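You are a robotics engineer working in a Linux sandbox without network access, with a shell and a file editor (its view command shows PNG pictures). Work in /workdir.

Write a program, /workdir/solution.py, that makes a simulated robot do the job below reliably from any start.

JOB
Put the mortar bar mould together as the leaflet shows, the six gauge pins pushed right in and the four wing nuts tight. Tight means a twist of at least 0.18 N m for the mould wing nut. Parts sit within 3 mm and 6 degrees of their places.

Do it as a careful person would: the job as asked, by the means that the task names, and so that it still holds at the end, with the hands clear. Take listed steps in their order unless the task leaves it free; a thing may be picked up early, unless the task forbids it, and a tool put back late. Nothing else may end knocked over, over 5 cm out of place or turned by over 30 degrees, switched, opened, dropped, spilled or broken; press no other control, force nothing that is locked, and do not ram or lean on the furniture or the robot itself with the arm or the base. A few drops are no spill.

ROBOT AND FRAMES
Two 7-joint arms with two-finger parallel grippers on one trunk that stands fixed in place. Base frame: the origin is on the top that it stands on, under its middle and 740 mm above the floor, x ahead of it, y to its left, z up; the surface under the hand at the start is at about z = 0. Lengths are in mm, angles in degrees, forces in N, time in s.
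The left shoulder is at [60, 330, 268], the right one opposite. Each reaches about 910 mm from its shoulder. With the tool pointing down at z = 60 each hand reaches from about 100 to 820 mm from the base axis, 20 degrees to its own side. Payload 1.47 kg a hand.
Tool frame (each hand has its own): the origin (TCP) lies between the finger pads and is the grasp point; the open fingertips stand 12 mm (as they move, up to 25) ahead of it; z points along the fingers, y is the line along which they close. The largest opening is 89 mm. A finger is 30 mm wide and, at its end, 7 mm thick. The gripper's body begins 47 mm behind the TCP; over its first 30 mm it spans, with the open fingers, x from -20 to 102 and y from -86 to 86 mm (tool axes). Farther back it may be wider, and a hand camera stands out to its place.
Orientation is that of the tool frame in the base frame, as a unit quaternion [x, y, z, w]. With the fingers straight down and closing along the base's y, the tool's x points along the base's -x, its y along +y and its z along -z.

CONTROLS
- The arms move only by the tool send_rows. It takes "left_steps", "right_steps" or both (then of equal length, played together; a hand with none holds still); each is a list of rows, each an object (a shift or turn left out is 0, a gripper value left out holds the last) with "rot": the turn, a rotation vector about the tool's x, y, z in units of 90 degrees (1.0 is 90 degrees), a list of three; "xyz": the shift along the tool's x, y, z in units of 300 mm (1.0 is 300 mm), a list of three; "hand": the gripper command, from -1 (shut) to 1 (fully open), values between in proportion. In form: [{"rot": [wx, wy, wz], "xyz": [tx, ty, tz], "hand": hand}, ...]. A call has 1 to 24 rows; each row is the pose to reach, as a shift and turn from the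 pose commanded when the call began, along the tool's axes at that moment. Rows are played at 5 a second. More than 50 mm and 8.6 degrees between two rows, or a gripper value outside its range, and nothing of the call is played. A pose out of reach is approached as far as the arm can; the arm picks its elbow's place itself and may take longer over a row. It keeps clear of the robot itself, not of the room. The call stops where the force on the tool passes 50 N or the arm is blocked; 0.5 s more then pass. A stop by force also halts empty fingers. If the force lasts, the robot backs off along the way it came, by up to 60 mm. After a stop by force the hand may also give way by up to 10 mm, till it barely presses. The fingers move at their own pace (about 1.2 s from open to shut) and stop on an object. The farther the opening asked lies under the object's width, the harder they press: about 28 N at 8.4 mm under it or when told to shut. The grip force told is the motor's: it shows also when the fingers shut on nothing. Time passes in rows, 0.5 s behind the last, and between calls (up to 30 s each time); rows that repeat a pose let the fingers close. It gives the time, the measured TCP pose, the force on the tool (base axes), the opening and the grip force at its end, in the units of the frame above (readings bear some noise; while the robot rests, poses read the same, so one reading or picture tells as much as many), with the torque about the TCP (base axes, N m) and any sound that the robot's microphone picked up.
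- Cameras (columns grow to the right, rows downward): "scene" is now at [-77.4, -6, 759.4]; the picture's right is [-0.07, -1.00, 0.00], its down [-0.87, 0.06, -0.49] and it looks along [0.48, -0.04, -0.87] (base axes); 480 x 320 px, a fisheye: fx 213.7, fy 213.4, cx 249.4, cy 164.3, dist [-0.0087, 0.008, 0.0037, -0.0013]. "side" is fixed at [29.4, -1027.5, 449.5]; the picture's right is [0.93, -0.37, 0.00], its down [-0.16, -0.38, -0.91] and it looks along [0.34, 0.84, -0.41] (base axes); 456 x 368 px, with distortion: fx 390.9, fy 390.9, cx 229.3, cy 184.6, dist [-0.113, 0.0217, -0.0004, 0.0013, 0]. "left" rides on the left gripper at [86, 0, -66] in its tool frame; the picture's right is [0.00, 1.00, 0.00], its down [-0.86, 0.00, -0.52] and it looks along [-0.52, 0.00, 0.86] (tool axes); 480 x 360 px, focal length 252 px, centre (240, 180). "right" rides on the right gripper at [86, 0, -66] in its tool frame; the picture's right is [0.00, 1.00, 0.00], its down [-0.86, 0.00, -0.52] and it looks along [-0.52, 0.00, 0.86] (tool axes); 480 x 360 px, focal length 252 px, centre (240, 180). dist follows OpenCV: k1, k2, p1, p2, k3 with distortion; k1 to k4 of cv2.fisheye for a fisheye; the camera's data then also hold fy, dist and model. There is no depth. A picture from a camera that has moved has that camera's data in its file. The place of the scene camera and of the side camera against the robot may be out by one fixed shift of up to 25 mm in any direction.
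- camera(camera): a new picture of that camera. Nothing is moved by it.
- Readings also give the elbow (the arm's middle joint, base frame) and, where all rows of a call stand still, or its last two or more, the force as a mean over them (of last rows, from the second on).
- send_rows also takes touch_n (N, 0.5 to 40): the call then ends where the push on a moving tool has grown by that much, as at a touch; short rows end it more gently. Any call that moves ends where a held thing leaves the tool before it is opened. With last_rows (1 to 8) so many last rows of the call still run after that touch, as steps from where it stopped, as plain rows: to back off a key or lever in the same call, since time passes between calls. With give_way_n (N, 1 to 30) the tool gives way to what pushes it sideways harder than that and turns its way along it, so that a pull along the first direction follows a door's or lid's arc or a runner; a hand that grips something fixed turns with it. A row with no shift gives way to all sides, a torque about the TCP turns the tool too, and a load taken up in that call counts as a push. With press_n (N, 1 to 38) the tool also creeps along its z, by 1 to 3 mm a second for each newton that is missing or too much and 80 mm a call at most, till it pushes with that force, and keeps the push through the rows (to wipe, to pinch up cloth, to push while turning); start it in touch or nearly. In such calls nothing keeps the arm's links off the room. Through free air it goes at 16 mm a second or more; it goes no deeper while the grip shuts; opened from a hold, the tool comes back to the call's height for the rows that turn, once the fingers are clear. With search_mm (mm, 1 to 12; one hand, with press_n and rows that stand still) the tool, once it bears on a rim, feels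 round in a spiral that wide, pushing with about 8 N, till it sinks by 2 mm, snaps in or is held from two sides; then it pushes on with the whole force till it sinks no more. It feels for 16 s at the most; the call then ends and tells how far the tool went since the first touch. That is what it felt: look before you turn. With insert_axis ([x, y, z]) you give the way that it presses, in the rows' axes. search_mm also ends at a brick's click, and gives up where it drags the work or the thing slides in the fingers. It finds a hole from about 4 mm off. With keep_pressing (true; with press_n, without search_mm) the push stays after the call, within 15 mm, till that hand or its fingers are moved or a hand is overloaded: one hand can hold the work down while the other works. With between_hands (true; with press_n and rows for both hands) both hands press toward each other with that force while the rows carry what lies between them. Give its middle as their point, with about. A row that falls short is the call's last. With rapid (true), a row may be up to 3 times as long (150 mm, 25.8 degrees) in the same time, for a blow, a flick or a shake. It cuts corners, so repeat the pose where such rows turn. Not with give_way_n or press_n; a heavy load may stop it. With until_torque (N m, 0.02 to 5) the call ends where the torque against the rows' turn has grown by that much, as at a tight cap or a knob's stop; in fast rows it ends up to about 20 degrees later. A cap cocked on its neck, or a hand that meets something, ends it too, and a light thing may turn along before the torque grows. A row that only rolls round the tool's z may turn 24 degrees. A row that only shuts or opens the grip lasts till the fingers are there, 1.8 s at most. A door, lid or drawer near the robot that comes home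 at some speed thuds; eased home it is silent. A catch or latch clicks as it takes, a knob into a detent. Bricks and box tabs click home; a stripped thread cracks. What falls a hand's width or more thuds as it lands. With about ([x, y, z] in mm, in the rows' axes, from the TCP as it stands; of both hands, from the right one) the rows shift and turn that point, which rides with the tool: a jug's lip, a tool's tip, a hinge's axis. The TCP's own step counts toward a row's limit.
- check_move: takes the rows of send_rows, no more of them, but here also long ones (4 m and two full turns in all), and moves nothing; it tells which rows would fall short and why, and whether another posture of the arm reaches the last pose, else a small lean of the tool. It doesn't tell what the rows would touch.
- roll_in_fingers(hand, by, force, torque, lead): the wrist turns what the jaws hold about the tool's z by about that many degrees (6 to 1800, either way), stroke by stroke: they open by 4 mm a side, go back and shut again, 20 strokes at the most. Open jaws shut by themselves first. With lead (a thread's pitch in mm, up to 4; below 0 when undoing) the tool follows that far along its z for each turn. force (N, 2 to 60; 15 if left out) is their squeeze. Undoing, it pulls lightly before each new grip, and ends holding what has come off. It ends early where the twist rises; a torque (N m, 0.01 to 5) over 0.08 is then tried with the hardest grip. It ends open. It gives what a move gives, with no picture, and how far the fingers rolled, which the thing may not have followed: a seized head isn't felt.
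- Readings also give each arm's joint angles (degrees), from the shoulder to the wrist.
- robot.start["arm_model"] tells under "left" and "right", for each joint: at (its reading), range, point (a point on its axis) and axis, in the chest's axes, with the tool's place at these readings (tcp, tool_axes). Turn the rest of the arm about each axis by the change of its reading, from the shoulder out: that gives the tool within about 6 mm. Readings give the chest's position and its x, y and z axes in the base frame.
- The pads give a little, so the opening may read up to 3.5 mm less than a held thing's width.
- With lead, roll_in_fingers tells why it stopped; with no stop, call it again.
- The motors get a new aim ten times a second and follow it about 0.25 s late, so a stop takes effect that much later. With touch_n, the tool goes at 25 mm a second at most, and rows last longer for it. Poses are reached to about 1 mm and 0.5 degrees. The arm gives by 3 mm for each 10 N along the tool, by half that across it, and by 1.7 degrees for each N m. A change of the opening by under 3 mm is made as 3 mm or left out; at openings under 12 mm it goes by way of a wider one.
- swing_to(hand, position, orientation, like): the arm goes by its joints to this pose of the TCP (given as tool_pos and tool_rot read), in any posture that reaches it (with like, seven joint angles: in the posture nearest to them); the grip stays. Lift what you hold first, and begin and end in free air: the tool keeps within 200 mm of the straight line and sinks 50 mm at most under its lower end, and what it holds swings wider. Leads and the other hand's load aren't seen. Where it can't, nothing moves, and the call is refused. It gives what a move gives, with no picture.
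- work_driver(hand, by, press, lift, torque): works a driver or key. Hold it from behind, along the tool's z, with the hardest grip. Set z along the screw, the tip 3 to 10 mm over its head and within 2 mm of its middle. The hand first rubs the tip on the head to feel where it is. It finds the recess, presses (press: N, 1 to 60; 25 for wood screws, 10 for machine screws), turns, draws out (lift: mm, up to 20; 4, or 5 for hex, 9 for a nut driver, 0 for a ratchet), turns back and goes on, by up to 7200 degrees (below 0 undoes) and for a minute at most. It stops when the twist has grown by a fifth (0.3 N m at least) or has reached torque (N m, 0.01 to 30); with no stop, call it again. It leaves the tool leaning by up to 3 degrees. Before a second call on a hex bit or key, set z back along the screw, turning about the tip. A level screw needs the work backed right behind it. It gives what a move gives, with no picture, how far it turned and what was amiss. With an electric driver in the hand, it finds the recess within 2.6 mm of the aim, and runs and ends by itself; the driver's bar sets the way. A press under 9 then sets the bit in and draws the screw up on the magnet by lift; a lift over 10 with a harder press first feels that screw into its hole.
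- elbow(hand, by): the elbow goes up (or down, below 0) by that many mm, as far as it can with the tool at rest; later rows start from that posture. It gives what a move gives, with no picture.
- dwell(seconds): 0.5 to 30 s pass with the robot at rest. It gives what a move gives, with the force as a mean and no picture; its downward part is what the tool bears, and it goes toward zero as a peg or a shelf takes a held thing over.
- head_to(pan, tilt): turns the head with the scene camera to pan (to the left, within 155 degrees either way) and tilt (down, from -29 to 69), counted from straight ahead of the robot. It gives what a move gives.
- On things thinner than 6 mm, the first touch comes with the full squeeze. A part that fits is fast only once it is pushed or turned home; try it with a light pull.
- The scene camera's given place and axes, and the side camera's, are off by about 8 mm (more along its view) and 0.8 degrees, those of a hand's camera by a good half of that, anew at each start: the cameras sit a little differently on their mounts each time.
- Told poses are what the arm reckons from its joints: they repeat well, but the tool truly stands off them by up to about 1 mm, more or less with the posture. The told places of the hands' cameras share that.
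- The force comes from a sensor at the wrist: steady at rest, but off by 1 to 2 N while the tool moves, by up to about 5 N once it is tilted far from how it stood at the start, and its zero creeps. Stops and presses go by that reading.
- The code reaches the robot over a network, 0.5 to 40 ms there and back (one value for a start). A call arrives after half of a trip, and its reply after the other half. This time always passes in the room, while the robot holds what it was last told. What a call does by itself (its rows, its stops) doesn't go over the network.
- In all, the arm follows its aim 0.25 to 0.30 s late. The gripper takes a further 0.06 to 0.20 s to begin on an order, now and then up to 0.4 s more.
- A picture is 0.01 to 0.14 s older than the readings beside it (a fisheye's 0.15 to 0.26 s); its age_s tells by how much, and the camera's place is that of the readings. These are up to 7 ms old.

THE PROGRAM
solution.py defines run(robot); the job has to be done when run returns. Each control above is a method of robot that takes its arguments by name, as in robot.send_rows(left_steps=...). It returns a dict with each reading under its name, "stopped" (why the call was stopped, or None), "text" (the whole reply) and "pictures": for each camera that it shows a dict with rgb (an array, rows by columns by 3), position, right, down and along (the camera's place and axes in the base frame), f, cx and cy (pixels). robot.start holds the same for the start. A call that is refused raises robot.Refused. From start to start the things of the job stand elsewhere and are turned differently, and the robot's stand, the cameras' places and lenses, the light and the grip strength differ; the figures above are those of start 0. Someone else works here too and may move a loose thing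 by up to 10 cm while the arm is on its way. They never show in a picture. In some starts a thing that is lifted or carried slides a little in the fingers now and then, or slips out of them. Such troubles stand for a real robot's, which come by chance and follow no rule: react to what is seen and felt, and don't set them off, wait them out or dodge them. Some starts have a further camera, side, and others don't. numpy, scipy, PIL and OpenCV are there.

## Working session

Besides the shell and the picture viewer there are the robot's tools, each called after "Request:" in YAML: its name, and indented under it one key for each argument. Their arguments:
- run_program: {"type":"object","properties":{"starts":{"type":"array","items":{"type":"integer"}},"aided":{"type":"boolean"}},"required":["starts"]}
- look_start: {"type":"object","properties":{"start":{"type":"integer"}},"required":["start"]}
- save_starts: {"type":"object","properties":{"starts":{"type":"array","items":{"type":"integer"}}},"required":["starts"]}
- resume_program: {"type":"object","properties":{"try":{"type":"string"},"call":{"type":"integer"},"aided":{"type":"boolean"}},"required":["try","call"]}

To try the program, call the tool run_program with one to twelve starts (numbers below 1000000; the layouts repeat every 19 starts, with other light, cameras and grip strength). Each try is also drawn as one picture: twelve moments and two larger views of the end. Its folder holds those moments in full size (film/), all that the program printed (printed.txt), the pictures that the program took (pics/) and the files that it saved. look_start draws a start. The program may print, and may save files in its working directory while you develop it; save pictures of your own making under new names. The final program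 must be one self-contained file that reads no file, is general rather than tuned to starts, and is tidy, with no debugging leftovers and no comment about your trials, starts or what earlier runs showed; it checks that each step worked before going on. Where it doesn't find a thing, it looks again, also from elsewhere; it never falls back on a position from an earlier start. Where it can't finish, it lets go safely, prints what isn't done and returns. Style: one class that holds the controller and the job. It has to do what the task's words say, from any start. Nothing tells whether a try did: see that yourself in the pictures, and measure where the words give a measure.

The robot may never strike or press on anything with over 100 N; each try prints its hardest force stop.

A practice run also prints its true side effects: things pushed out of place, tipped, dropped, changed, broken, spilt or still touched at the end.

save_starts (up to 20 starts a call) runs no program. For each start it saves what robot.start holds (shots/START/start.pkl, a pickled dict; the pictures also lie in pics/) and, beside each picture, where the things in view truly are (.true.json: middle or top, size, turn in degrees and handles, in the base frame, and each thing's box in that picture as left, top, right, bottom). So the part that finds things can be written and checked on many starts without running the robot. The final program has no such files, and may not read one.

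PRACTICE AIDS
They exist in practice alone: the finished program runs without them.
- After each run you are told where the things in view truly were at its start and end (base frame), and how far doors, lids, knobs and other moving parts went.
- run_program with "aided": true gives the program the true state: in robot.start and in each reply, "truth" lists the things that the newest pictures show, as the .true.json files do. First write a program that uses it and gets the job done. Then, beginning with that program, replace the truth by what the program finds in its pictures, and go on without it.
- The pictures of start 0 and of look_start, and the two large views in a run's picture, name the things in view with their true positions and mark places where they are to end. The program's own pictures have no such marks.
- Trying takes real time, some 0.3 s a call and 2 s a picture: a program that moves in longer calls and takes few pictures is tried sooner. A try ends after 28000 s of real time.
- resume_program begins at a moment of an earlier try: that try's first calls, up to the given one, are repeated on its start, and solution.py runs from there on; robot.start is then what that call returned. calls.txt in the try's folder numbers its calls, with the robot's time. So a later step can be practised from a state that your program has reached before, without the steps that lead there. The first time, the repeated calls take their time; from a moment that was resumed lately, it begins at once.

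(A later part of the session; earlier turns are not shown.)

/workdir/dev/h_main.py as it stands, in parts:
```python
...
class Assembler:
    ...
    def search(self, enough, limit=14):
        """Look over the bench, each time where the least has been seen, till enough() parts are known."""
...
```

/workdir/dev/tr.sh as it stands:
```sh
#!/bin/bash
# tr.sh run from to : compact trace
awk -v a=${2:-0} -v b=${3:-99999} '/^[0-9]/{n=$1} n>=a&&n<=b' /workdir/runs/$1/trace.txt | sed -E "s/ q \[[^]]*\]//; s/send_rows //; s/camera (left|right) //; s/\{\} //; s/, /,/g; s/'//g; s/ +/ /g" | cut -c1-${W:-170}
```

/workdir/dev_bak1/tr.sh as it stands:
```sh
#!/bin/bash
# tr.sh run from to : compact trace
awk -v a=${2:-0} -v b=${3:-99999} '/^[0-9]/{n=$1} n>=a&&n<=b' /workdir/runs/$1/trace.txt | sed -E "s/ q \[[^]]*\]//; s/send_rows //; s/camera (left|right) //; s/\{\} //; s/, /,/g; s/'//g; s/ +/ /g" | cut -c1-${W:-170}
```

```bash
cd /workdir/dev && W=180 ./tr.sh 030_start9 728 770 | sed 's/hardest press.*//'; echo ...;  W=180 ./tr.sh 030_start9 800 840| sed 's/hardest press.*//'
```

```text
728 swing_to right 0 t 1256.7 [406.8,-330.5,664.3] F [-0.3,-0.5,0.0] T [0.07,-0.03,0.01] w 50.0 0.0 
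729 left 1 t 1259.2 [407.0,330.7,664.1] F [0.3,-0.3,0.0] T [0.06,0.05,0.0] w 70.5 0.1 
730 swing_to left 0 t 1261.5 [468.2,-4.9,462.0] F [0.5,-0.3,0.0] T [0.04,0.09,0.0] w 70.5 0.0 
731 swing_to left 0 t 1262.9 [240.3,-183.3,127.2] F [0.4,-0.7,0.0] T [0.1,0.09,0.0] w 70.5 0.2 
732 v169 [pick_up,grasp,locate]
733 left 1 t 1265.3 [241.5,-184.1,125.9] F [0.7,-0.5,-0.1] T [0.07,0.11,0.01] w 50.4 0.2 
734 left 5 t 1266.8 [240.8,-184.0,63.7] F [0.6,-0.4,0.2] T [0.06,0.1,0.01] w 50.4 0.1 
735 v170 [pick_up,pick_up,grasp]
736 left 1 t 1268.0 [240.4,-183.0,57.9] F [0.6,-0.7,0.1] T [0.11,0.1,0.02] w 50.4 0.1 
737 left 7 {touch_n: 6} t 1269.9 [241.1,-183.4,25.7] F [0.4,-0.1,1.1] T [0.02,0.09,0.0] w 50.4 0.1 
738 left 1 t 1271.2 [241.5,-184.0,27.4] F [1.3,-0.7,3.7] T [0.08,0.1,0.01] w 35.9 28.1 
739 left 7 t 1273.2 [240.8,-183.0,126.0] F [0.5,-0.6,-0.1] T [0.08,0.09,0.01] w 35.9 27.8 
740 v171 [fit_next,pick_up,pick_up]
 # load nut 0.63 158 [-0.4 0.1 -0. -0.4 -1.3 4.6] err[-238.8 -8.5 99.2] yaw-72.5 tilt90
741 swing_to left 0 t 1275.4 [320.6,-93.0,172.3] F [1.1,-1.2,0.8] T [0.07,0.2,0.15] w 35.9 27.7 
742 swing_to left 0 t 1278.7 [357.0,-115.9,167.3] F [0.8,-0.8,2.4] T [-0.08,0.4,0.14] w 35.9 28.4 
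743 v172 [advance,fit_next,deliver]
 # load nut 0.59 165 [ 0.4 -0. -0. -0.1 -1.2 -0.2] err[-102.3 64.6 162.5] yaw75.9 tilt90
 # mould 0.82 466 [ 0.61 0.12 0.19 -0.59 0.2 0.17 -0.09 0.22 0.35 -0.04] err[ 0.4 0.7 -33.6] yaw0.4 tilt0
744 left 8 t 1281.0 [358.6,-115.4,78.5] F [1.1,-1.0,2.5] T [-0.08,0.44,0.18] w 35.9 27.9 
745 left 3 t 1282.2 [358.7,-115.9,74.5] F [1.2,-0.7,2.7] T [-0.1,0.46,0.14] w 35.9 27.6 
746 left 24 {touch_n: 8} t 1287.5 [358.1,-116.2,72.1] F [0.2,0.2,7.2] T [0.01,0.4,0.17] w 35.9 27.7 
747 left 24 {touch_n: 6} t 1289.7 [358.0,-116.2,72.0] F [0.7,-0.5,3.6] T [-0.06,0.43,0.15] w 35.9 27.9 stopped in row 8 (left hand): the force on the tool changed by as much as was
748 left 24 t 1295.0 [358.1,-116.6,76.9] F [1.0,-0.8,2.6] T [-0.09,0.44,0.14] w 35.9 28.2 
749 left 1 t 1295.7 [358.4,-114.8,78.6] F [0.9,-1.0,2.6] T [-0.08,0.43,0.16] w 35.9 28.0 
750 left 3 t 1296.9 [358.4,-114.8,74.8] F [1.0,-0.8,2.3] T [-0.08,0.39,0.14] w 35.9 28.2 
751 left 24 {touch_n: 8} t 1302.2 [358.0,-114.9,72.3] F [-0.2,-0.6,8.0] T [0.04,0.38,0.16] w 35.9 28.1 
752 left 24 {touch_n: 6} t 1304.5 [357.8,-114.8,72.2] F [0.8,-1.1,4.0] T [-0.06,0.41,0.14] w 35.9 28.0 stopped in row 9 (left hand): the force on the tool changed by as much as was
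753 left 24 t 1309.8 [357.7,-114.9,76.8] F [0.9,-0.9,2.4] T [-0.09,0.4,0.15] w 35.9 28.1 
754 left 1 t 1310.5 [358.7,-117.3,78.6] F [0.9,-0.8,2.5] T [-0.08,0.42,0.15] w 35.9 28.0 
755 left 3 t 1311.7 [358.7,-116.3,75.0] F [1.2,-0.8,2.6] T [-0.08,0.43,0.16] w 35.9 28.0 
756 left 24 {touch_n: 8} t 1315.3 [358.5,-116.1,72.2] F [0.0,1.5,3.7] T [-0.04,0.39,0.25] w 35.9 28.1 stopped in row 15 (left hand): the force on the tool changed by as much as was
757 left 24 {touch_n: 6} t 1317.1 [358.4,-115.9,72.2] F [1.0,-0.3,3.2] T [-0.06,0.41,0.18] w 35.9 28.0 stopped in row 7 (left hand): the force on the tool changed by as much as was
758 left 24 t 1322.4 [358.1,-115.6,77.1] F [1.1,-0.9,2.6] T [-0.09,0.43,0.17] w 35.9 27.5 
759 left 1 t 1323.2 [359.4,-115.7,78.1] F [1.0,-0.8,2.3] T [-0.08,0.4,0.15] w 35.9 27.9 
760 left 3 t 1324.3 [359.2,-115.8,75.6] F [1.2,-0.9,2.5] T [-0.08,0.42,0.17] w 35.9 27.8 
761 left 24 {touch_n: 8} t 1329.6 [358.7,-115.7,72.2] F [-0.2,-0.6,5.1] T [-0.02,0.38,0.17] w 35.9 28.2 
762 left 24 {touch_n: 6} t 1331.7 [359.2,-115.1,72.1] F [0.6,-0.4,3.7] T [-0.05,0.42,0.17] w 35.9 27.5 stopped in row 8 (left hand): the force on the tool changed by as much as was
763 left 24 t 1337.0 [358.9,-115.7,76.4] F [1.0,-0.8,2.5] T [-0.09,0.42,0.13] w 35.9 28.2 
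764 left 1 t 1337.7 [356.6,-116.6,78.5] F [1.2,-0.7,2.5] T [-0.09,0.43,0.14] w 35.9 27.7 
765 left 3 t 1338.9 [357.7,-116.7,75.5] F [1.1,-0.9,2.7] T [-0.09,0.45,0.15] w 35.9 28.4 
766 left 24 {touch_n: 8} t 1344.2 [358.2,-116.1,72.1] F [2.1,1.3,6.0] T [0.01,0.36,0.18] w 35.9 27.9 
767 left 24 {touch_n: 6} t 1346.3 [358.0,-115.8,72.0] F [1.6,-0.4,3.9] T [-0.04,0.4,0.19] w 35.9 28.1 stopped in row 8 (left hand): the force on the tool changed by as much as was 
768 left 24 t 1351.6 [357.8,-116.0,76.7] F [1.2,-0.9,2.4] T [-0.08,0.41,0.17] w 35.9 27.6 
 # MISHAP Mishap(the nut did not go onto its stud) [fit_next,deliver,start_nut]
769 left 12 {touch_n: 20} t 1354.5 [358.7,-115.3,133.0] F [0.9,-0.8,2.3] T [-0.08,0.4,0.13] w 35.9 27.6 
 # ASIDE lying nut True 2 [769 t=1354.5 real=2736]
770 swing_to left 0 t 1362.7 [364.4,-101.1,182.1] F [0.6,-0.6,1.5] T [-0.01,0.27,0.09] w 35.9 28.1 
...
800 swing_to left 0 t 1413.3 [483.1,-178.7,122.3] F [0.6,-0.3,-0.2] T [0.06,0.09,-0.01] w 69.9 0.0 
801 v178 [pick_up,grasp,locate]
802 left 1 t 1414.8 [482.6,-179.1,122.5] F [0.4,-0.5,-0.1] T [0.09,0.07,-0.01] w 50.0 0.1 
803 left 4 t 1416.1 [482.5,-180.6,63.0] F [0.5,-0.3,0.1] T [0.05,0.09,0.0] w 50.0 0.1 
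804 v179 [pick_up,pick_up,grasp]
805 left 1 t 1417.4 [483.4,-179.2,55.3] F [0.6,-0.6,0.1] T [0.1,0.09,-0.01] w 50.0 0.0 
806 left 7 {touch_n: 6} t 1419.4 [483.4,-179.6,23.4] F [0.8,-0.3,0.4] T [0.06,0.08,-0.02] w 50.0 0.3 
807 left 1 t 1420.7 [483.7,-180.0,25.1] F [1.0,0.4,2.6] T [0.1,0.1,-0.01] w 35.9 27.8 
808 left 7 t 1422.6 [483.5,-179.2,123.0] F [0.4,-0.7,-0.4] T [0.1,0.07,-0.01] w 35.9 27.8 
809 v180 [fit_next,pick_up,pick_up]
 # load nut 0.82 138 [-0.1 0.2 -0. 0.4 -1. -0.7] err[ 1.3 -1.1 -0.1] yaw-0.4 tilt90
 # ASIDE lying nut False 1 [809 t=1422.6 real=2821]
810 swing_to left 0 t 1433.8 [243.0,-35.8,125.3] F [0.6,-0.6,-0.3] T [0.1,0.1,-0.02] w 35.9 28.1 
811 v181 [deliver,set_aside,set_aside]
 # load nut 0.76 137 [ 0. 0.1 0. 0.3 0.3 -0.6] err[ 1.6 0.8 -0.2] yaw0.4 tilt91
812 left 6 t 1435.8 [244.0,-36.3,36.0] F [0.6,-0.5,-0.1] T [0.09,0.11,-0.01] w 35.9 28.0 
813 left 13 {touch_n: 4} t 1437.2 [243.8,-36.1,32.4] F [0.6,0.1,2.0] T [0.09,0.11,0.0] w 22.8 21.1 stopped in row 6 (left hand): the held thing left the tool; the commanded pose is
 # MISHAP Mishap(the nut slipped out of the fingers) [fit_next,deliver,set_aside,set_aside,glide,play,check_load]
814 left 1 t 1438.3 [243.7,-36.1,32.3] F [0.6,-0.5,0.0] T [0.09,0.11,-0.01] w 34.8 0.2 
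815 left 16 {touch_n: 20} t 1442.0 [243.8,-36.1,112.3] F [0.6,-0.5,0.0] T [0.08,0.11,-0.01] w 34.8 0.1 
816 left 1 t 1445.2 [243.8,-36.0,112.0] F [0.7,-0.6,-0.2] T [0.1,0.12,-0.01] w 88.3 0.0 
817 swing_to left 0 t 1447.2 [266.0,-8.4,248.5] F [0.9,-0.6,-0.3] T [0.11,0.15,-0.03] w 88.3 0.0 
818 v182 [advance,fit_next,search]
 # PICK right lying nut [246. -43. 6.] -35 50 True 4.5
819 swing_to left 0 t 1449.4 [447.4,120.3,475.1] F [0.5,-0.1,-0.2] T [0.03,0.08,-0.02] w 88.3 0.1 
820 swing_to left 0 t 1451.2 [406.1,330.9,664.1] F [-0.3,0.3,0.2] T [-0.01,0.02,-0.02] w 88.3 0.2 
821 right 1 t 1452.3 [407.4,-329.1,664.0] F [-0.4,-0.1,0.1] T [0.02,-0.05,0.0] w 69.9 0.1 
822 swing_to right 0 t 1454.7 [450.0,-101.6,419.8] F [-0.2,-0.4,0.4] T [0.09,-0.05,-0.02] w 69.9 0.1 
823 swing_to right 0 t 1457.0 [251.7,-37.6,128.0] F [-0.1,-0.6,0.0] T [0.09,-0.03,-0.07] w 69.9 0.0 
824 v183 [pick_up,grasp,locate]
825 right 1 t 1458.5 [251.8,-37.5,127.9] F [-0.2,-0.6,0.2] T [0.1,-0.05,-0.06] w 50.0 0.0 
826 right 4 t 1459.8 [251.2,-37.8,68.3] F [-0.3,-0.3,0.3] T [0.08,-0.07,-0.03] w 50.0 0.1 
827 v184 [pick_up,pick_up,grasp]
828 right 1 t 1461.0 [251.3,-37.6,60.8] F [-0.6,0.0,0.2] T [0.02,-0.09,0.01] w 50.0 0.0 
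829 right 7 {touch_n: 6} t 1462.9 [251.6,-38.1,27.8] F [-0.2,-0.6,0.5] T [0.12,-0.06,-0.05] w 50.0 0.2 
830 right 1 t 1464.8 [251.4,-37.4,29.3] F [-0.9,1.2,3.3] T [0.13,-0.06,-0.04] w 35.5 26.8 
831 right 7 t 1467.5 [250.4,-38.2,127.5] F [-0.2,-0.3,0.0] T [0.06,-0.06,-0.03] w 35.5 27.0 
832 v185 [fit_next,pick_up,pick_up]
 # load nut 0.87 158 [ 0.1 -0.2 -0. 0.3 -0.8 -0.4] err[0.2 0.5 0.3] yaw1.1 tilt90
833 swing_to right 0 t 1469.7 [348.4,-58.1,134.8] F [-0.3,-0.2,0.1] T [0.05,-0.04,0.01] w 35.1 25.7 
834 swing_to right 0 t 1471.0 [414.8,-75.8,141.1] F [-0.1,-0.4,0.1] T [0.05,-0.04,0.02] w 0.0 1.5 stopped (right hand): the held thing left the tool; the commanded pose is now the 
 # MISHAP Mishap(the nut slipped out of the fingers) [fit_next,deliver,travel,check_load]
835 right 1 t 1474.5 [414.2,-75.0,140.5] F [-0.5,-0.2,0.4] T [0.07,-0.07,0.03] w 88.3 0.0 
836 swing_to right 0 t 1476.0 [340.3,-8.2,248.4] F [-0.4,-0.5,0.1] T [0.08,-0.05,0.01] w 88.3 0.0 
837 v186 [advance,fit_next,search]
838 swing_to right 0 t 1478.0 [510.5,-124.7,248.8] F [-0.1,-0.5,-0.1] T [0.05,-0.03,0.01] w 88.3 0.1 
839 v187 [advance,fit_next,search]
840 swing_to right 0 t 1479.7 [357.7,175.8,248.9] F [-0.6,-0.7,0.4] T [0.13,-0.08,0.03] w 88.3 0.0 
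```

```bash
cd /workdir/dev && n=$(grep -n "pin slipped" ../runs/030_start9/trace.txt | cut -d: -f1); sed -n "$((n-22)),$((n+12))p" ../runs/030_start9/trace.txt | sed -E "s/ q \[[^]]*\]//" | cut -c1-220; ls ../runs/030_start9 | grep -v pkl; tail -5 ../runs/030_start9/calls.txt; cat ../runs/030_start9/printed.txt | tail
```

```text
557 send_rows right 1 {} t 966.2 [598.4, -67.2, 52.0] F [-0.7, -0.1, 0.3] T [0.01, -0.11, -0.01] w 0.0 19.9  
558 send_rows right 15 {'touch_n': 7} t 969.9 [586.8, -65.7, 47.6] F [2.2, 0.8, 0.0] T [-0.1, -0.03, 0.01] w 0.0 21.1 stopped in row 15 (right hand): the force on the tool changed by as much as was asked; the 
559 send_rows right 2 {} t 970.8 [599.7, -67.6, 54.5] F [0.0, 0.1, 0.0] T [-0.03, 0.0, -0.01] w 0.0 19.5  
560 send_rows right 3 {} t 971.9 [602.4, -66.8, 135.1] F [-0.3, -0.2, 0.8] T [0.03, -0.06, 0.0] w 0.0 20.5  
   # STEP fit_next ('pin',) True 971.9
   # PICK left pin [ 166. -152.    7.] 0 32 True 2.1
561 swing_to right 0 {} t 974.7 [579.1, -156.1, 481.8] F [0.2, 0.0, 0.1] T [-0.01, 0.04, 0.01] w 0.0 20.5  
562 swing_to right 0 {} t 976.3 [407.4, -331.2, 665.3] F [-0.8, -0.1, -0.4] T [-0.02, -0.12, 0.0] w 0.0 20.0  
563 send_rows left 1 {} t 978.2 [407.5, 330.4, 663.4] F [0.1, -0.2, 0.1] T [0.01, 0.02, 0.0] w 51.7 0.1  
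564 swing_to left 0 {} t 980.5 [440.5, -23.6, 444.1] F [0.1, -0.1, 0.0] T [0.01, 0.03, 0.0] w 51.7 0.1  
565 swing_to left 0 {} t 982.1 [144.0, -151.4, 125.8] F [0.2, -0.2, 0.0] T [0.04, 0.04, -0.01] w 51.7 0.1  
566 camera left v138 ['pick_up', 'grasp', 'locate']
567 send_rows left 1 {} t 984.6 [145.1, -152.5, 125.9] F [0.3, -0.2, 0.1] T [0.02, 0.05, -0.01] w 31.5 0.0  
568 send_rows left 5 {} t 986.1 [145.3, -152.6, 64.6] F [0.3, -0.3, 0.3] T [0.03, 0.06, -0.01] w 31.5 0.1  
569 camera left v139 ['pick_up', 'pick_up', 'grasp']
570 send_rows left 1 {} t 987.5 [146.6, -152.7, 58.3] F [0.0, -0.1, 0.2] T [0.02, 0.01, -0.01] w 31.5 0.1  
571 send_rows left 7 {'touch_n': 6} t 989.4 [146.6, -152.8, 25.6] F [0.2, -0.3, -0.1] T [0.03, 0.04, -0.02] w 31.5 0.0  
572 send_rows left 1 {} t 990.7 [146.5, -152.7, 25.5] F [0.1, -0.3, 0.0] T [0.04, 0.03, -0.01] w 16.0 28.0  
573 send_rows left 7 {} t 992.7 [146.9, -152.8, 125.7] F [0.3, -0.3, -0.3] T [0.04, 0.06, -0.01] w 16.0 28.0  
574 camera left v140 ['fit_next', 'pick_up', 'pick_up']
   # load pin 0.75 111  [-0.7 -0.  -0.  -0.3  0.3  0.2] err[ 1.4 -0.4  0.2] yaw-0.4 tilt0
575 swing_to left 0 {} t 994.1 [344.0, -89.1, 123.1] F [4.6, 3.1, -0.3] T [-0.34, 0.46, -0.02] w 0.0 23.0 stopped (left hand): the held thing left the tool; the commanded pose is now the measured  ['heard: thud']
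   # MISHAP Mishap('the pin slipped out of the fingers') ['fit_next', 'deliver', 'travel', 'check_load']
576 send_rows left 1 {} t 997.1 [338.4, -93.5, 123.0] F [0.3, -0.3, -0.1] T [0.04, 0.07, -0.01] w 88.0 0.1  
577 swing_to left 0 {} t 998.4 [266.0, -8.0, 248.7] F [0.5, -0.6, 0.0] T [0.08, 0.09, -0.04] w 88.0 0.1  
578 camera left v141 ['advance', 'fit_next', 'search']
   # PICK left pin [180. -45.   7.] 0 32 True 1.4
579 send_rows left 1 {} t 1001.2 [266.1, -8.1, 248.2] F [0.6, -0.7, 0.1] T [0.09, 0.09, -0.05] w 52.1 0.1  
580 swing_to left 0 {} t 1002.7 [159.1, -47.9, 125.7] F [0.3, -0.3, 0.1] T [0.04, 0.05, -0.01] w 52.1 0.1  
581 camera left v142 ['pick_up', 'grasp', 'locate']
582 send_rows left 1 {} t 1004.2 [158.0, -47.9, 125.6] F [0.4, -0.3, 0.1] T [0.05, 0.06, -0.01] w 31.9 0.1  
583 send_rows left 5 {} t 1005.8 [157.2, -48.5, 65.4] F [0.4, -0.3, 0.0] T [0.05, 0.07, -0.01] w 31.9 0.0  
584 camera left v143 ['pick_up', 'pick_up', 'grasp']
585 send_rows left 1 {} t 1006.9 [158.9, -47.5, 57.0] F [0.1, -0.3, 0.3] T [0.04, 0.03, -0.01] w 31.9 0.0  
586 send_rows left 7 {'touch_n': 6} t 1008.8 [158.9, -47.8, 25.2] F [0.2, -0.1, 0.1] T [0.02, 0.04, -0.02] w 31.9 0.1  
calls.txt
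film
film.png
pics
printed.txt
solution.py
trace.txt
1377 2241.2 s camera
1378 2244.4 s swing_to
1379 2244.4 s camera
1380 2246.9 s swing_to
1381 2248.5 s swing_to
Giving up: advance did not succeed
Not done: 1 x nut not fitted, 4 x nut not tight
```

```bash
cd /workdir/runs && for d in 027_start* 030_start*; do echo "== $d: $(grep -c '# PICK' $d/trace.txt) picks"; grep -E "# load" $d/trace.txt | grep -v " same " | awk '{print}' | python3 -c "
import sys,re
for l in sys.stdin:
    m=re.search(r'\[([^\]]*)\]',l); v=[float(x) for x in m.group(1).split()]
    if max(map(abs,v[:3]))>2.0 or abs(v[4])>3.5: print(l.rstrip()[:130])
" | head -12; grep -c ASTRAY $d/trace.txt; done
```

```text
== 027_start0: 30 picks
   # load wall 0.63 90  [14.8 -0.  -1.4 -0.  -3.2 -0.3] err[ -2.5 -11.2  -2.5] yaw0.1 tilt0
   # load wall 0.58 122  [-1.  -0.4  2.1 -0.  -1.1 -0.1] err[ 0.2  4.1 -2.8] yaw0.8 tilt0
   # load wall 0.59 122  [ 2.3  0.3 -2.1  0.  -0.3  0.1] err[-0.2  1.7 -1.2] yaw-0.2 tilt0
   # load wall 0.70 120  [-1.9  0.3  2.5  0.  -0.6  0.3] err[-0.7 -3.4 -1. ] yaw-0.2 tilt0
   # load wall 0.63 122  [-3.5  0.2  2.1  0.  -0.1 -0.1] err[-0.8 -5.3 -0.7] yaw-0.3 tilt0
4
== 027_start1: 7 picks
   # load wall 0.72 72  [11.3 -0.1 -2.2 -0.  -1.8 -0.2] err[  0.3 -10.9  -0.1] yaw0.4 tilt0
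   # load wall 0.68 117  [-4.4 -0.2  0.8  0.   1.   0.1] err[ 0.  -5.  -0.8] yaw0.2 tilt0
   # load wall 0.69 116  [-12.1  -0.1   3.8   0.    1.3   0.2] err[ -0.2 -17.5  -2. ] yaw-0.6 tilt1
   # load wall 0.90 107  [-2.4  0.3  1.1 -0.   0.2 -0. ] err[ 1.2 -1.  -0. ] yaw0.1 tilt0
   # load wall 0.69 104  [-15.4   0.    3.8   0.    2.1   0.1] err[  0.3 -17.8  -0.3] yaw0.3 tilt0
2
== 027_start2: 18 picks
   # load wall 0.86 61  [12.9 -0.1 -5.2 -0.  -0.3 -0.1] err[11.2  1.   1.7] yaw0.4 tilt0
   # load wall 0.86 63  [-11.2   0.2   2.2   0.   -5.5   0.1] err[-2.4 -1.9  0.6] yaw0.3 tilt5
   # load wall 0.81 126  [-0.9  0.4  3.2  0.  -0.2  0. ] err[-3.1 -0.3 -2.2] yaw-0.6 tilt1
   # load wall 0.76 122  [-13.   -0.4   1.7  -0.    3.2  -0.3] err[-15.2  -2.8  -1.4] yaw0.4 tilt0
   # load wall 0.73 121  [-14.    0.2   3.6  -0.    2.5  -0.2] err[-14.9  -2.7  -1.6] yaw0.2 tilt0
   # load wall 0.77 119  [-3.8  0.2  2.7  0.   1.6  0. ] err[-18.8  -3.9  -2.9] yaw0.4 tilt0
   # load wall 0.73 122  [-14.6   0.2   4.7   0.    2.4  -0.1] err[-15.9  -3.5  -1.7] yaw-0.2 tilt0
   # load wall 0.70 118  [-3.9 -0.1 -0.2  0.   1.2  0.1] err[-19.3  -3.8  -0.7] yaw0.5 tilt0
0
== 027_start3: 32 picks
   # load wall 0.71 115  [-15.8  -0.4   3.9  -0.    1.2   0. ] err[-16.4   2.8  -0.5] yaw-0.2 tilt0
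   # load wall 0.70 63  [10.1  0.  -8.8  0.  -8.7  0.1] err[ 8.7 -0.9  5.8] yaw-0.4 tilt0
   # load wall 0.84 116  [-7.7 -0.1  8.5 -0.   9.1 -0.1] err[-0.1  0.1  0.3] yaw0.0 tilt9
   # load wall 0.75 117  [-2.   0.2  2.7  0.  -0.7  0.2] err[-3.   0.8 -1.4] yaw0.1 tilt1
   # load wall 0.70 114  [-14.9   0.2   5.    0.    1.5  -0.1] err[-16.8   2.1  -1.7] yaw0.3 tilt0
   # load wall 0.66 98  [-4.4  0.1  0.8 -0.   2.2 -0.1] err[-20.9   3.3  -1.8] yaw0.3 tilt0
   # load wall 0.70 114  [-14.2   0.1   2.1   0.    1.2   0.1] err[-15.3   2.2   0.2] yaw0.2 tilt0
17
== 030_start0: 19 picks
0
== 030_start1: 20 picks
   # load wall 0.84 106  [-2.1 -0.2  0.9 -0.   0.1  0. ] err[ 1.  -0.4 -0.6] yaw-0.2 tilt0
0
== 030_start10: 29 picks
0
== 030_start12: 11 picks
0
== 030_start16: 18 picks
1
== 030_start3: 16 picks
   # load wall 0.83 113  [-2.4 -0.4  1.1  0.   0.   0.1] err[-0.2  1.6 -1. ] yaw0.0 tilt0
0
== 030_start5: 19 picks
0
== 030_start9: 22 picks
   # load wall 0.68 126  [ 0.3  0.4  2.2 -0.   1.  -0.3] err[-0.1  1.2 -2.2] yaw0.4 tilt0
   # load wall 0.76 119  [-0.3 -0.1 -3.   0.  -0.8  0.1] err[-0.7 -0.   0.6] yaw-0.0 tilt1
   # load wall 0.80 115  [-2.5 -0.4  0.9 -0.   0.3  0.1] err[-0.6 -0.4 -0.2] yaw0.1 tilt0
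   # load wall 0.84 117  [ 1.6  0.1  4.3 -0.   0.6 -0. ] err[-0.3  0.4  0.7] yaw-0.4 tilt0
   # load wall 0.77 120  [-2.3  0.1  1.2 -0.   0.2 -0.1] err[-0.1 -0.9 -0.7] yaw0.0 tilt0
1
```

```bash
cd /workdir/dev && n=$(grep -n "nut binds" ../runs/030_start16/trace.txt | cut -d: -f1); sed -n "$((n-14)),$((n+22))p" ../runs/030_start16/trace.txt | sed -E "s/ q \[[^]]*\]//" | cut -c1-200; grep -E "# nut|STEP tighten" ../runs/030_start16/trace.txt; cat v.py
```

```text
650 send_rows right 1 {} t 1177.4 [504.7, -142.2, 81.6] F [-3.3, -2.1, 1.0] T [0.04, 0.08, 0.01] w 12.0 28.3  
651 send_rows right 9 {'until_torque': 0.15} t 1179.7 [504.4, -141.8, 81.1] F [-4.3, -0.2, 2.2] T [0.15, 0.14, 0.04] w 12.0 27.8  
652 send_rows right 1 {} t 1181.5 [504.4, -141.8, 81.1] F [0.0, -0.4, 0.4] T [0.04, -0.01, 0.01] w 48.1 0.1  
653 send_rows right 9 {} t 1183.8 [505.6, -141.3, 82.3] F [0.1, -0.6, 0.1] T [0.06, 0.01, 0.01] w 48.1 0.1  
654 send_rows right 1 {} t 1185.4 [504.5, -142.1, 81.6] F [-2.2, -2.1, 0.6] T [0.09, 0.07, 0.03] w 12.0 27.9  
655 send_rows right 9 {'until_torque': 0.15} t 1186.5 [504.5, -142.1, 81.6] F [-0.7, -0.4, 1.0] T [0.06, 0.05, -0.01] w 12.4 28.0 stopped in row 3 (right hand): the torque grew by the amount asked; th
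656 send_rows right 4 {} t 1187.8 [504.4, -142.5, 81.6] F [-4.1, 0.3, 0.2] T [0.06, 0.04, 0.04] w 12.4 28.0  
657 send_rows right 4 {} t 1189.2 [504.5, -142.4, 81.6] F [-3.6, -1.6, 1.1] T [0.07, 0.17, 0.03] w 12.0 28.6  
658 send_rows right 4 {} t 1190.6 [504.4, -142.4, 81.6] F [-4.5, -2.0, 1.3] T [0.19, 0.09, 0.22] w 12.0 27.4  
659 send_rows right 4 {} t 1191.9 [504.4, -142.4, 81.6] F [-4.4, -1.8, 1.8] T [-0.13, 0.18, 0.36] w 12.4 28.1  
660 send_rows right 1 {} t 1193.7 [504.5, -142.7, 81.7] F [0.6, -0.5, 0.8] T [0.06, 0.09, 0.01] w 48.1 0.1  
661 send_rows right 3 {} t 1194.9 [505.7, -142.5, 152.5] F [0.7, -1.1, 0.4] T [0.14, 0.1, 0.0] w 48.1 0.1  
662 camera right v130 ['advance', 'advance', 'tighten']
   # nut 0 56.2 err[0.4 0.1 3.7] yaw-0.2 tilt0
   # MISHAP Mishap('the nut binds before it is down') ['tighten']
663 swing_to right 0 {} t 1196.3 [505.7, -141.5, 182.1] F [0.4, -0.5, 0.9] T [0.06, 0.04, 0.01] w 48.1 0.2  
664 camera right v131 ['advance', 'advance', 'tighten']
   # mould 0.49 273 [-0.12 -0.27 -0.1  -0.38  0.01  0.24  0.08 -0.02  0.24 -0.05] err[  2.2   0.2 -33.4] yaw-0.0 tilt0
   # MISHAP Mishap('the base is not where it was') ['tighten', 'sight_mould']
665 swing_to right 0 {} t 1198.0 [381.0, -215.1, 299.3] F [0.2, -0.6, 0.3] T [0.06, 0.03, 0.0] w 48.1 0.1  
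666 send_rows right 1 {} t 1198.7 [381.3, -214.9, 299.2] F [0.3, -0.5, 0.4] T [0.05, 0.03, 0.0] w 48.1 0.0  
667 camera right v132 ['persist', 'find_mould', 'look_at']
   # MISHAP Mishap('the base is not to be seen') []
668 swing_to right 0 {} t 1200.8 [337.6, -203.4, 299.3] F [0.1, -0.6, 0.9] T [0.03, 0.01, 0.01] w 48.1 0.0  
669 send_rows right 1 {} t 1201.6 [337.7, -203.6, 299.3] F [0.1, -0.7, 0.8] T [0.04, 0.0, 0.01] w 48.1 0.1  
670 camera right v133 ['persist', 'find_mould', 'look_at']
   # MISHAP Mishap('the base is not to be seen') []
671 swing_to right 0 {} t 1203.1 [337.7, -203.6, 299.3] F [0.1, -0.6, 0.9] T [0.03, 0.01, 0.01] w 48.1 0.1  
672 send_rows right 1 {} t 1203.8 [337.7, -203.6, 299.3] F [0.0, -0.6, 0.7] T [0.04, 0.0, 0.0] w 48.1 0.1  
673 camera right v134 ['persist', 'find_mould', 'look_at']
674 swing_to right 0 {} t 1208.0 [543.9, -112.6, 180.6] F [0.0, -0.7, 0.3] T [0.08, -0.02, 0.0] w 48.1 0.1  
675 camera right v135 ['advance', 'advance', 'tighten']
   # mould 0.45 258 [ 1.16 -0.41  0.3   0.02  0.    0.01  0.    0.    0.    0.  ] err[ 39.9  30.4 -33. ] yaw0.2 tilt0
   # MISHAP Mishap('the base is not where it was') ['tighten', 'sight_mould']
676 swing_to right 0 {} t 1209.4 [459.7, -169.2, 238.8] F [0.3, -0.7, 0.3] T [0.07, 0.04, -0.03] w 48.1 0.0  
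677 send_rows right 1 {} t 1210.2 [459.9, -168.9, 238.8] F [0.4, -0.7, 0.1] T [0.09, 0.05, -0.03] w 48.1 0.0  
678 camera right v136 ['persist', 'find_mould', 'look_at']
   # nut 0 57.9 err[ 0.9 -0.7 -0.6] yaw0.2 tilt0
   # nut 0 56.2 err[0.4 0.1 3.7] yaw-0.2 tilt0
"python3 v.py run n n n : pictures with model overlay"
from dbg import *
run=sys.argv[1]; ims=[]; scale=int(os.environ.get('Z',1))
for n in sys.argv[2:]:
    j,v,d=restore(f'/workdir/runs/{run}/v{int(n):03d}.pkl'); C=inv(v.camera)
    if os.environ.get('RAW'): ims.append(cv2.resize(v.rgb,None,fx=scale,fy=scale,interpolation=cv2.INTER_CUBIC)); continue
    try:
        if j.load: j.sight_load(v)
    except Mishap as m: print(m)
    r=j.fit_mould(v,(6,4,3,2,1.5)); print(n,d['where'],'mould',round(r.score,2),r.count)
    if r.score>.5: j.base,j.plates=r.base,r.plates
    I={}
    things=[(k,j.seat(k,i)) for k in('wall','pin') for i in j.fitted[k]]+[('plate',j.base@j.plates[i]) for i in j.fitted['plate']]
    bl=[p for k,t in things for p in placed_solids(SHAPES[k],C@t)]
    draw([(v,SHAPES['base'],C@j.base,bl,False)]+[(v,SHAPES[k],C@t,[],False) for k,t in things if k=='plate'],scale,(255,0,0),I)
    draw([(v,SHAPES[p.kind],C@p.pose,[],False) for p in j.loose],scale,(0,0,255),I)
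    if j.load: draw([(v,SHAPES[j.load.kind],C@v.tool@j.load.grip,[],False)],scale,(255,255,0),I)
    ims+=list(I.values())
sheet(ims,'/workdir/pics/s.png',min(len(ims),3 if scale==1 else 2),1)
```

```bash
cd /workdir/dev && Z=1 python3 v.py 030_start16 129 130 131 132 134 135; cat dbg.py
```

```text
129 ['advance', 'advance', 'tighten'] mould 0.71 261
130 ['advance', 'advance', 'tighten'] mould 0.43 218
131 ['advance', 'advance', 'tighten'] mould 0.49 273
132 ['persist', 'find_mould', 'look_at'] mould 0.82 511
134 ['persist', 'find_mould', 'look_at'] mould 0.84 498
135 ['advance', 'advance', 'tighten'] mould 0.45 258
import pickle,sys,glob,os,time,json
sys.path.insert(0,'/workdir/dev')
from sheet import sheet
open('/tmp/all.py','w').write(''.join(open(f).read() for f in sorted(glob.glob('/workdir/dev/[a-i]_*.py'))+['/workdir/dev/z_dev.py']))
exec(compile(open('/tmp/all.py').read(),'/tmp/all.py','exec'))
np.set_printoptions(precision=2,suppress=True,linewidth=200)
S=lambda s:pickle.load(open(f'/workdir/shots/{s}/start.pkl','rb'))
def draw(items,scale=2,colour=(255,0,0),ims=None):
    ims={} if ims is None else ims
    for view,body,local,bl,own in items:
        if id(view) not in ims: ims[id(view)]=cv2.resize(view.rgb,None,fx=scale,fy=scale,interpolation=cv2.INTER_CUBIC)
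        im=ims[id(view)]; e=seen_edges(view,body,local,bl,own)
        for p in (e.pixels+.5)*scale-.5: cv2.circle(im,(int(round(p[0])),int(round(p[1]))),0 if scale<3 else 1,colour,-1)
    return list(ims.values())
def restore(path):
    d=pickle.load(open(path,'rb')); j=Dev.__new__(Dev); vars(j).update(d['state']); j.dice=np.random.default_rng(0); vars(j).setdefault('failed',{h:[] for h in HANDS})
    j.robot=Bag(truth=d['truth'],camera=lambda camera:{'pictures':{camera:d['picture']}},calls=0,T=0,f=open('/dev/null','w'))
    v=None
    if d['camera']!='scene': v=j.look(); v.rgb=d['picture']['rgb']
    return j,v,d
def shots(run,word=''):
    out=[]
    for p in sorted(glob.glob(f'/workdir/runs/{run}/v*.pkl')):
        if word in ' '.join(pickle.load(open(p,'rb'))['where']): out.append(p)
    return out
def layout(s):
    "all true things of a layout"
    T={}
    for f in glob.glob(f'/workdir/shots/{s%19}/pics/*.true.json'):
        for t in json.load(open(f))['things']: T[tuple(t['centre'])]=t
    return list(T.values())
```

View /workdir/pics/s.png

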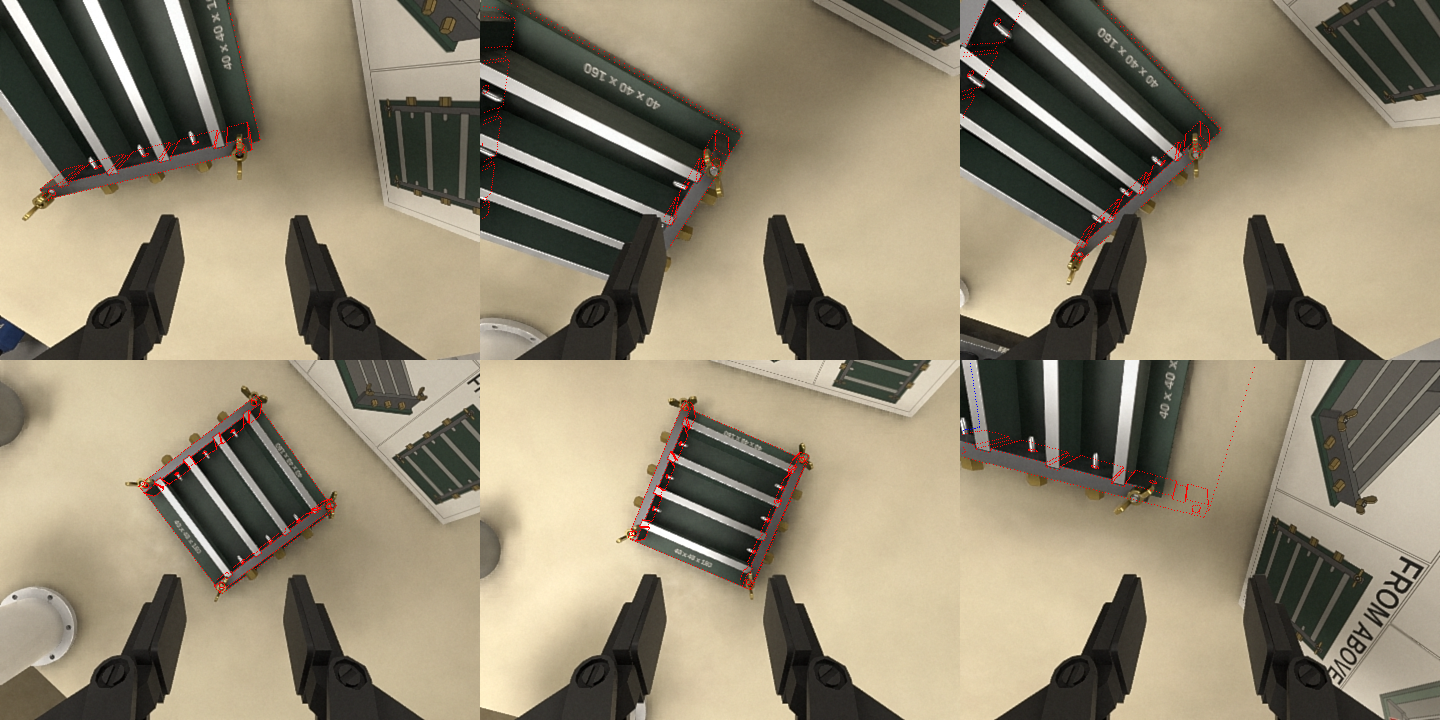

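```bash
cd /workdir/dev && grep -n -B6 -A1 "out of reach'" ../runs/030_start5/trace.txt | cut -c1-330 | head -30; grep -n -B4 "REFUSED" ../runs/030_start5/trace.txt ../runs/030_start3/trace.txt | cut -c1-230; ls ../runs/030_start5/v*.pkl | tail -1;  ls ../runs/030_start10/v*.pkl | tail -1;  ls ../runs/030_start12/v*.pkl | tail -1
```

```text
822-630 swing_to left 0 {} t 1074.2 [453.3, 262.9, 267.6] F [0.0, 0.1, -0.1] T [0.01, -0.02, 0.01] w 36.0 27.9 q [37, 7, -45, 106, 28, 98, 102]  
823-631 swing_to left 0 {} t 1076.7 [179.3, 319.1, 173.3] F [0.2, 0.4, -0.2] T [-0.01, 0.0, -0.04] w 36.0 27.8 q [-52, -19, -1, 161, 23, 100, 18]  
824-632 camera left v139 ['advance', 'fit_next', 'deliver']
825-   # load nut 0.68 140  [-0.2  0.1  0.   0.  -0.2  0.5] err[ 0.1  0.9 -0.6] yaw-1.1 tilt0
826-   # mould 0.78 137 [ 1.55  1.49  0.03  0.05 -0.    0.02 -0.    0.    0.    0.  ] err[  0.1   2.  -33. ] yaw0.1 tilt0
827-633 send_rows left 8 {} t 1078.3 [179.4, 319.3, 142.3] F [0.1, 0.3, -0.2] T [0.01, -0.01, -0.03] w 36.0 27.6 q [-51, -13, -1, 162, 24, 94, 16]  ["left hand out of reach, approached as far as the arm can: row 4 (row 4: the arm would meet the robot's body; short by 13.0 mm and 0.0 degrees)"]
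828:   # MISHAP Mishap('a move was cut short: out of reach') ['fit_next', 'deliver', 'start_nut', 'feel_in', 'line_up', 'move']
829-634 send_rows left 3 {'touch_n': 20} t 1079.4 [179.9, 319.5, 156.6] F [-0.1, 0.5, -0.4] T [-0.04, -0.03, 0.02] w 36.0 27.8 q [-51, -16, -2, 161, 24, 97, 17]  
830-635 swing_to left 0 {} t 1080.6 [180.5, 321.2, 173.2] F [-0.1, 0.5, -0.4] T [-0.07, -0.02, 0.01] w 36.0 28.0 q [-32, -21, -22, 161, 20, 98, 24]  
831-636 camera left v140 ['advance', 'fit_next', 'deliver']
832-   # load nut 0.69 147  [ 0.1  0.1 -0.  -0.1 -0.4  1.7] err[-0.6  1.2 -0.8] yaw-1.7 tilt1
833-   # mould 0.79 137 [ 0.05  0.21  0.03  0.08  0.01  0.03 -0.01  0.    0.    0.  ] err[  0.1   2.2 -32.9] yaw0.1 tilt0
834-637 send_rows left 8 {} t 1082.1 [180.0, 321.0, 139.4] F [0.1, 0.2, -0.4] T [-0.03, -0.01, -0.02] w 36.0 27.8 q [-31, -14, -22, 162, 21, 91, 20]  ["left hand out of reach, approached as far as the arm can: row 4 (row 4: the arm would meet the robot's body; short by 9.0 mm and 0.0 degrees)"]
835:   # MISHAP Mishap('a move was cut short: out of reach') ['fit_next', 'deliver', 'start_nut', 'feel_in', 'line_up', 'move']
836-638 send_rows left 4 {'touch_n': 20} t 1084.2 [178.8, 319.8, 155.8] F [0.2, 0.4, -0.2] T [-0.01, 0.0, -0.04] w 36.0 27.7 q [-32, -18, -22, 162, 20, 94, 23]  
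837-639 swing_to left 0 {} t 1085.8 [179.6, 320.9, 172.9] F [0.0, 0.4, -0.2] T [-0.01, -0.01, 0.01] w 36.0 27.6 q [-72, -20, 19, 160, 26, 103, 16]  
838-640 camera left v141 ['advance', 'fit_next', 'deliver']
839-   # load nut 0.70 141  [-0.2  0.  -0.   0.1 -0.5 -1.2] err[-0.3  0.5  0.2] yaw-1.5 tilt2
840-   # mould 0.94 116 [-0.05 -0.34 -0.1   0.09 -0.   -0.   -0.    0.    0.    0.  ] err[  0.1   1.8 -32.9] yaw0.0 tilt0
841-641 send_rows left 8 {} t 1088.1 [180.1, 321.2, 142.5] F [0.2, 0.3, -0.4] T [-0.04, -0.01, -0.03] w 36.0 27.4 q [-72, -14, 20, 161, 26, 96, 14]  ["left hand out of reach, approached as far as the arm can: row 4 (row 4: the arm would meet the robot's body; short by 12.0 mm and 0.0 degrees)"]
842:   # MISHAP Mishap('a move was cut short: out of reach') ['fit_next', 'deliver', 'start_nut', 'feel_in', 'line_up', 'move']
843-642 send_rows left 3 {'touch_n': 20} t 1089.3 [180.0, 320.8, 154.5] F [0.0, 0.4, -0.4] T [-0.04, -0.01, -0.01] w 36.0 27.8 q [-71, -17, 19, 161, 26, 98, 15]  
../runs/030_start5/trace.txt-886-677 swing_to right 0 {} t 1159.7 [235.1, 126.7, 182.0] F [-1.1, 1.2, -0.6] T [-0.18, -0.13, -0.01] w 48.0 0.0 q [69, 6, 0, 117, 0, 56, -55]  
../runs/030_start5/trace.txt-887-678 camera right v147 ['advance', 'advance', 'tighten']
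../runs/030_start5/trace.txt-888-   # mould 0.90 335 [-0.44 -2.03 -0.07 -0.63 -0.    0.6   0.05 -0.01  0.46 -0.04] err[  0.6  -0.6 -33.6] yaw-0.1 tilt0
../runs/030_start5/trace.txt-889-   # nut 0 57.8 err[-0.1 -0.3 -0.7] yaw0.0 tilt0
../runs/030_start5/trace.txt:890:679 send_rows REFUSED row 1 steps farther than a row can; nothing moved [] []
--
../runs/030_start3/trace.txt-658-504 swing_to left 0 {} t 877.9 [444.9, 74.9, 181.2] F [-0.4, -0.9, -0.8] T [0.16, -0.05, 0.0] w 50.1 0.0 q [38, 2, -5, 123, 0, 55, 56]  
../runs/030_start3/trace.txt-659-505 camera left v113 ['advance', 'advance', 'tighten']
../runs/030_start3/trace.txt-660-   # mould 0.86 436 [ 1.2   0.54  0.01 -0.66  0.03  0.37 -0.01 -0.01  0.44  0.01] err[ -0.3  -0.1 -33.7] yaw0.2 tilt0
../runs/030_start3/trace.txt-661-   # nut 0 57.1 err[-0.7  0.2 -1.4] yaw0.1 tilt0
../runs/030_start3/trace.txt:662:506 send_rows REFUSED row 1 steps farther than a row can; nothing moved [] []
../runs/030_start5/v151.pkl
../runs/030_start10/v163.pkl
../runs/030_start12/v123.pkl
```

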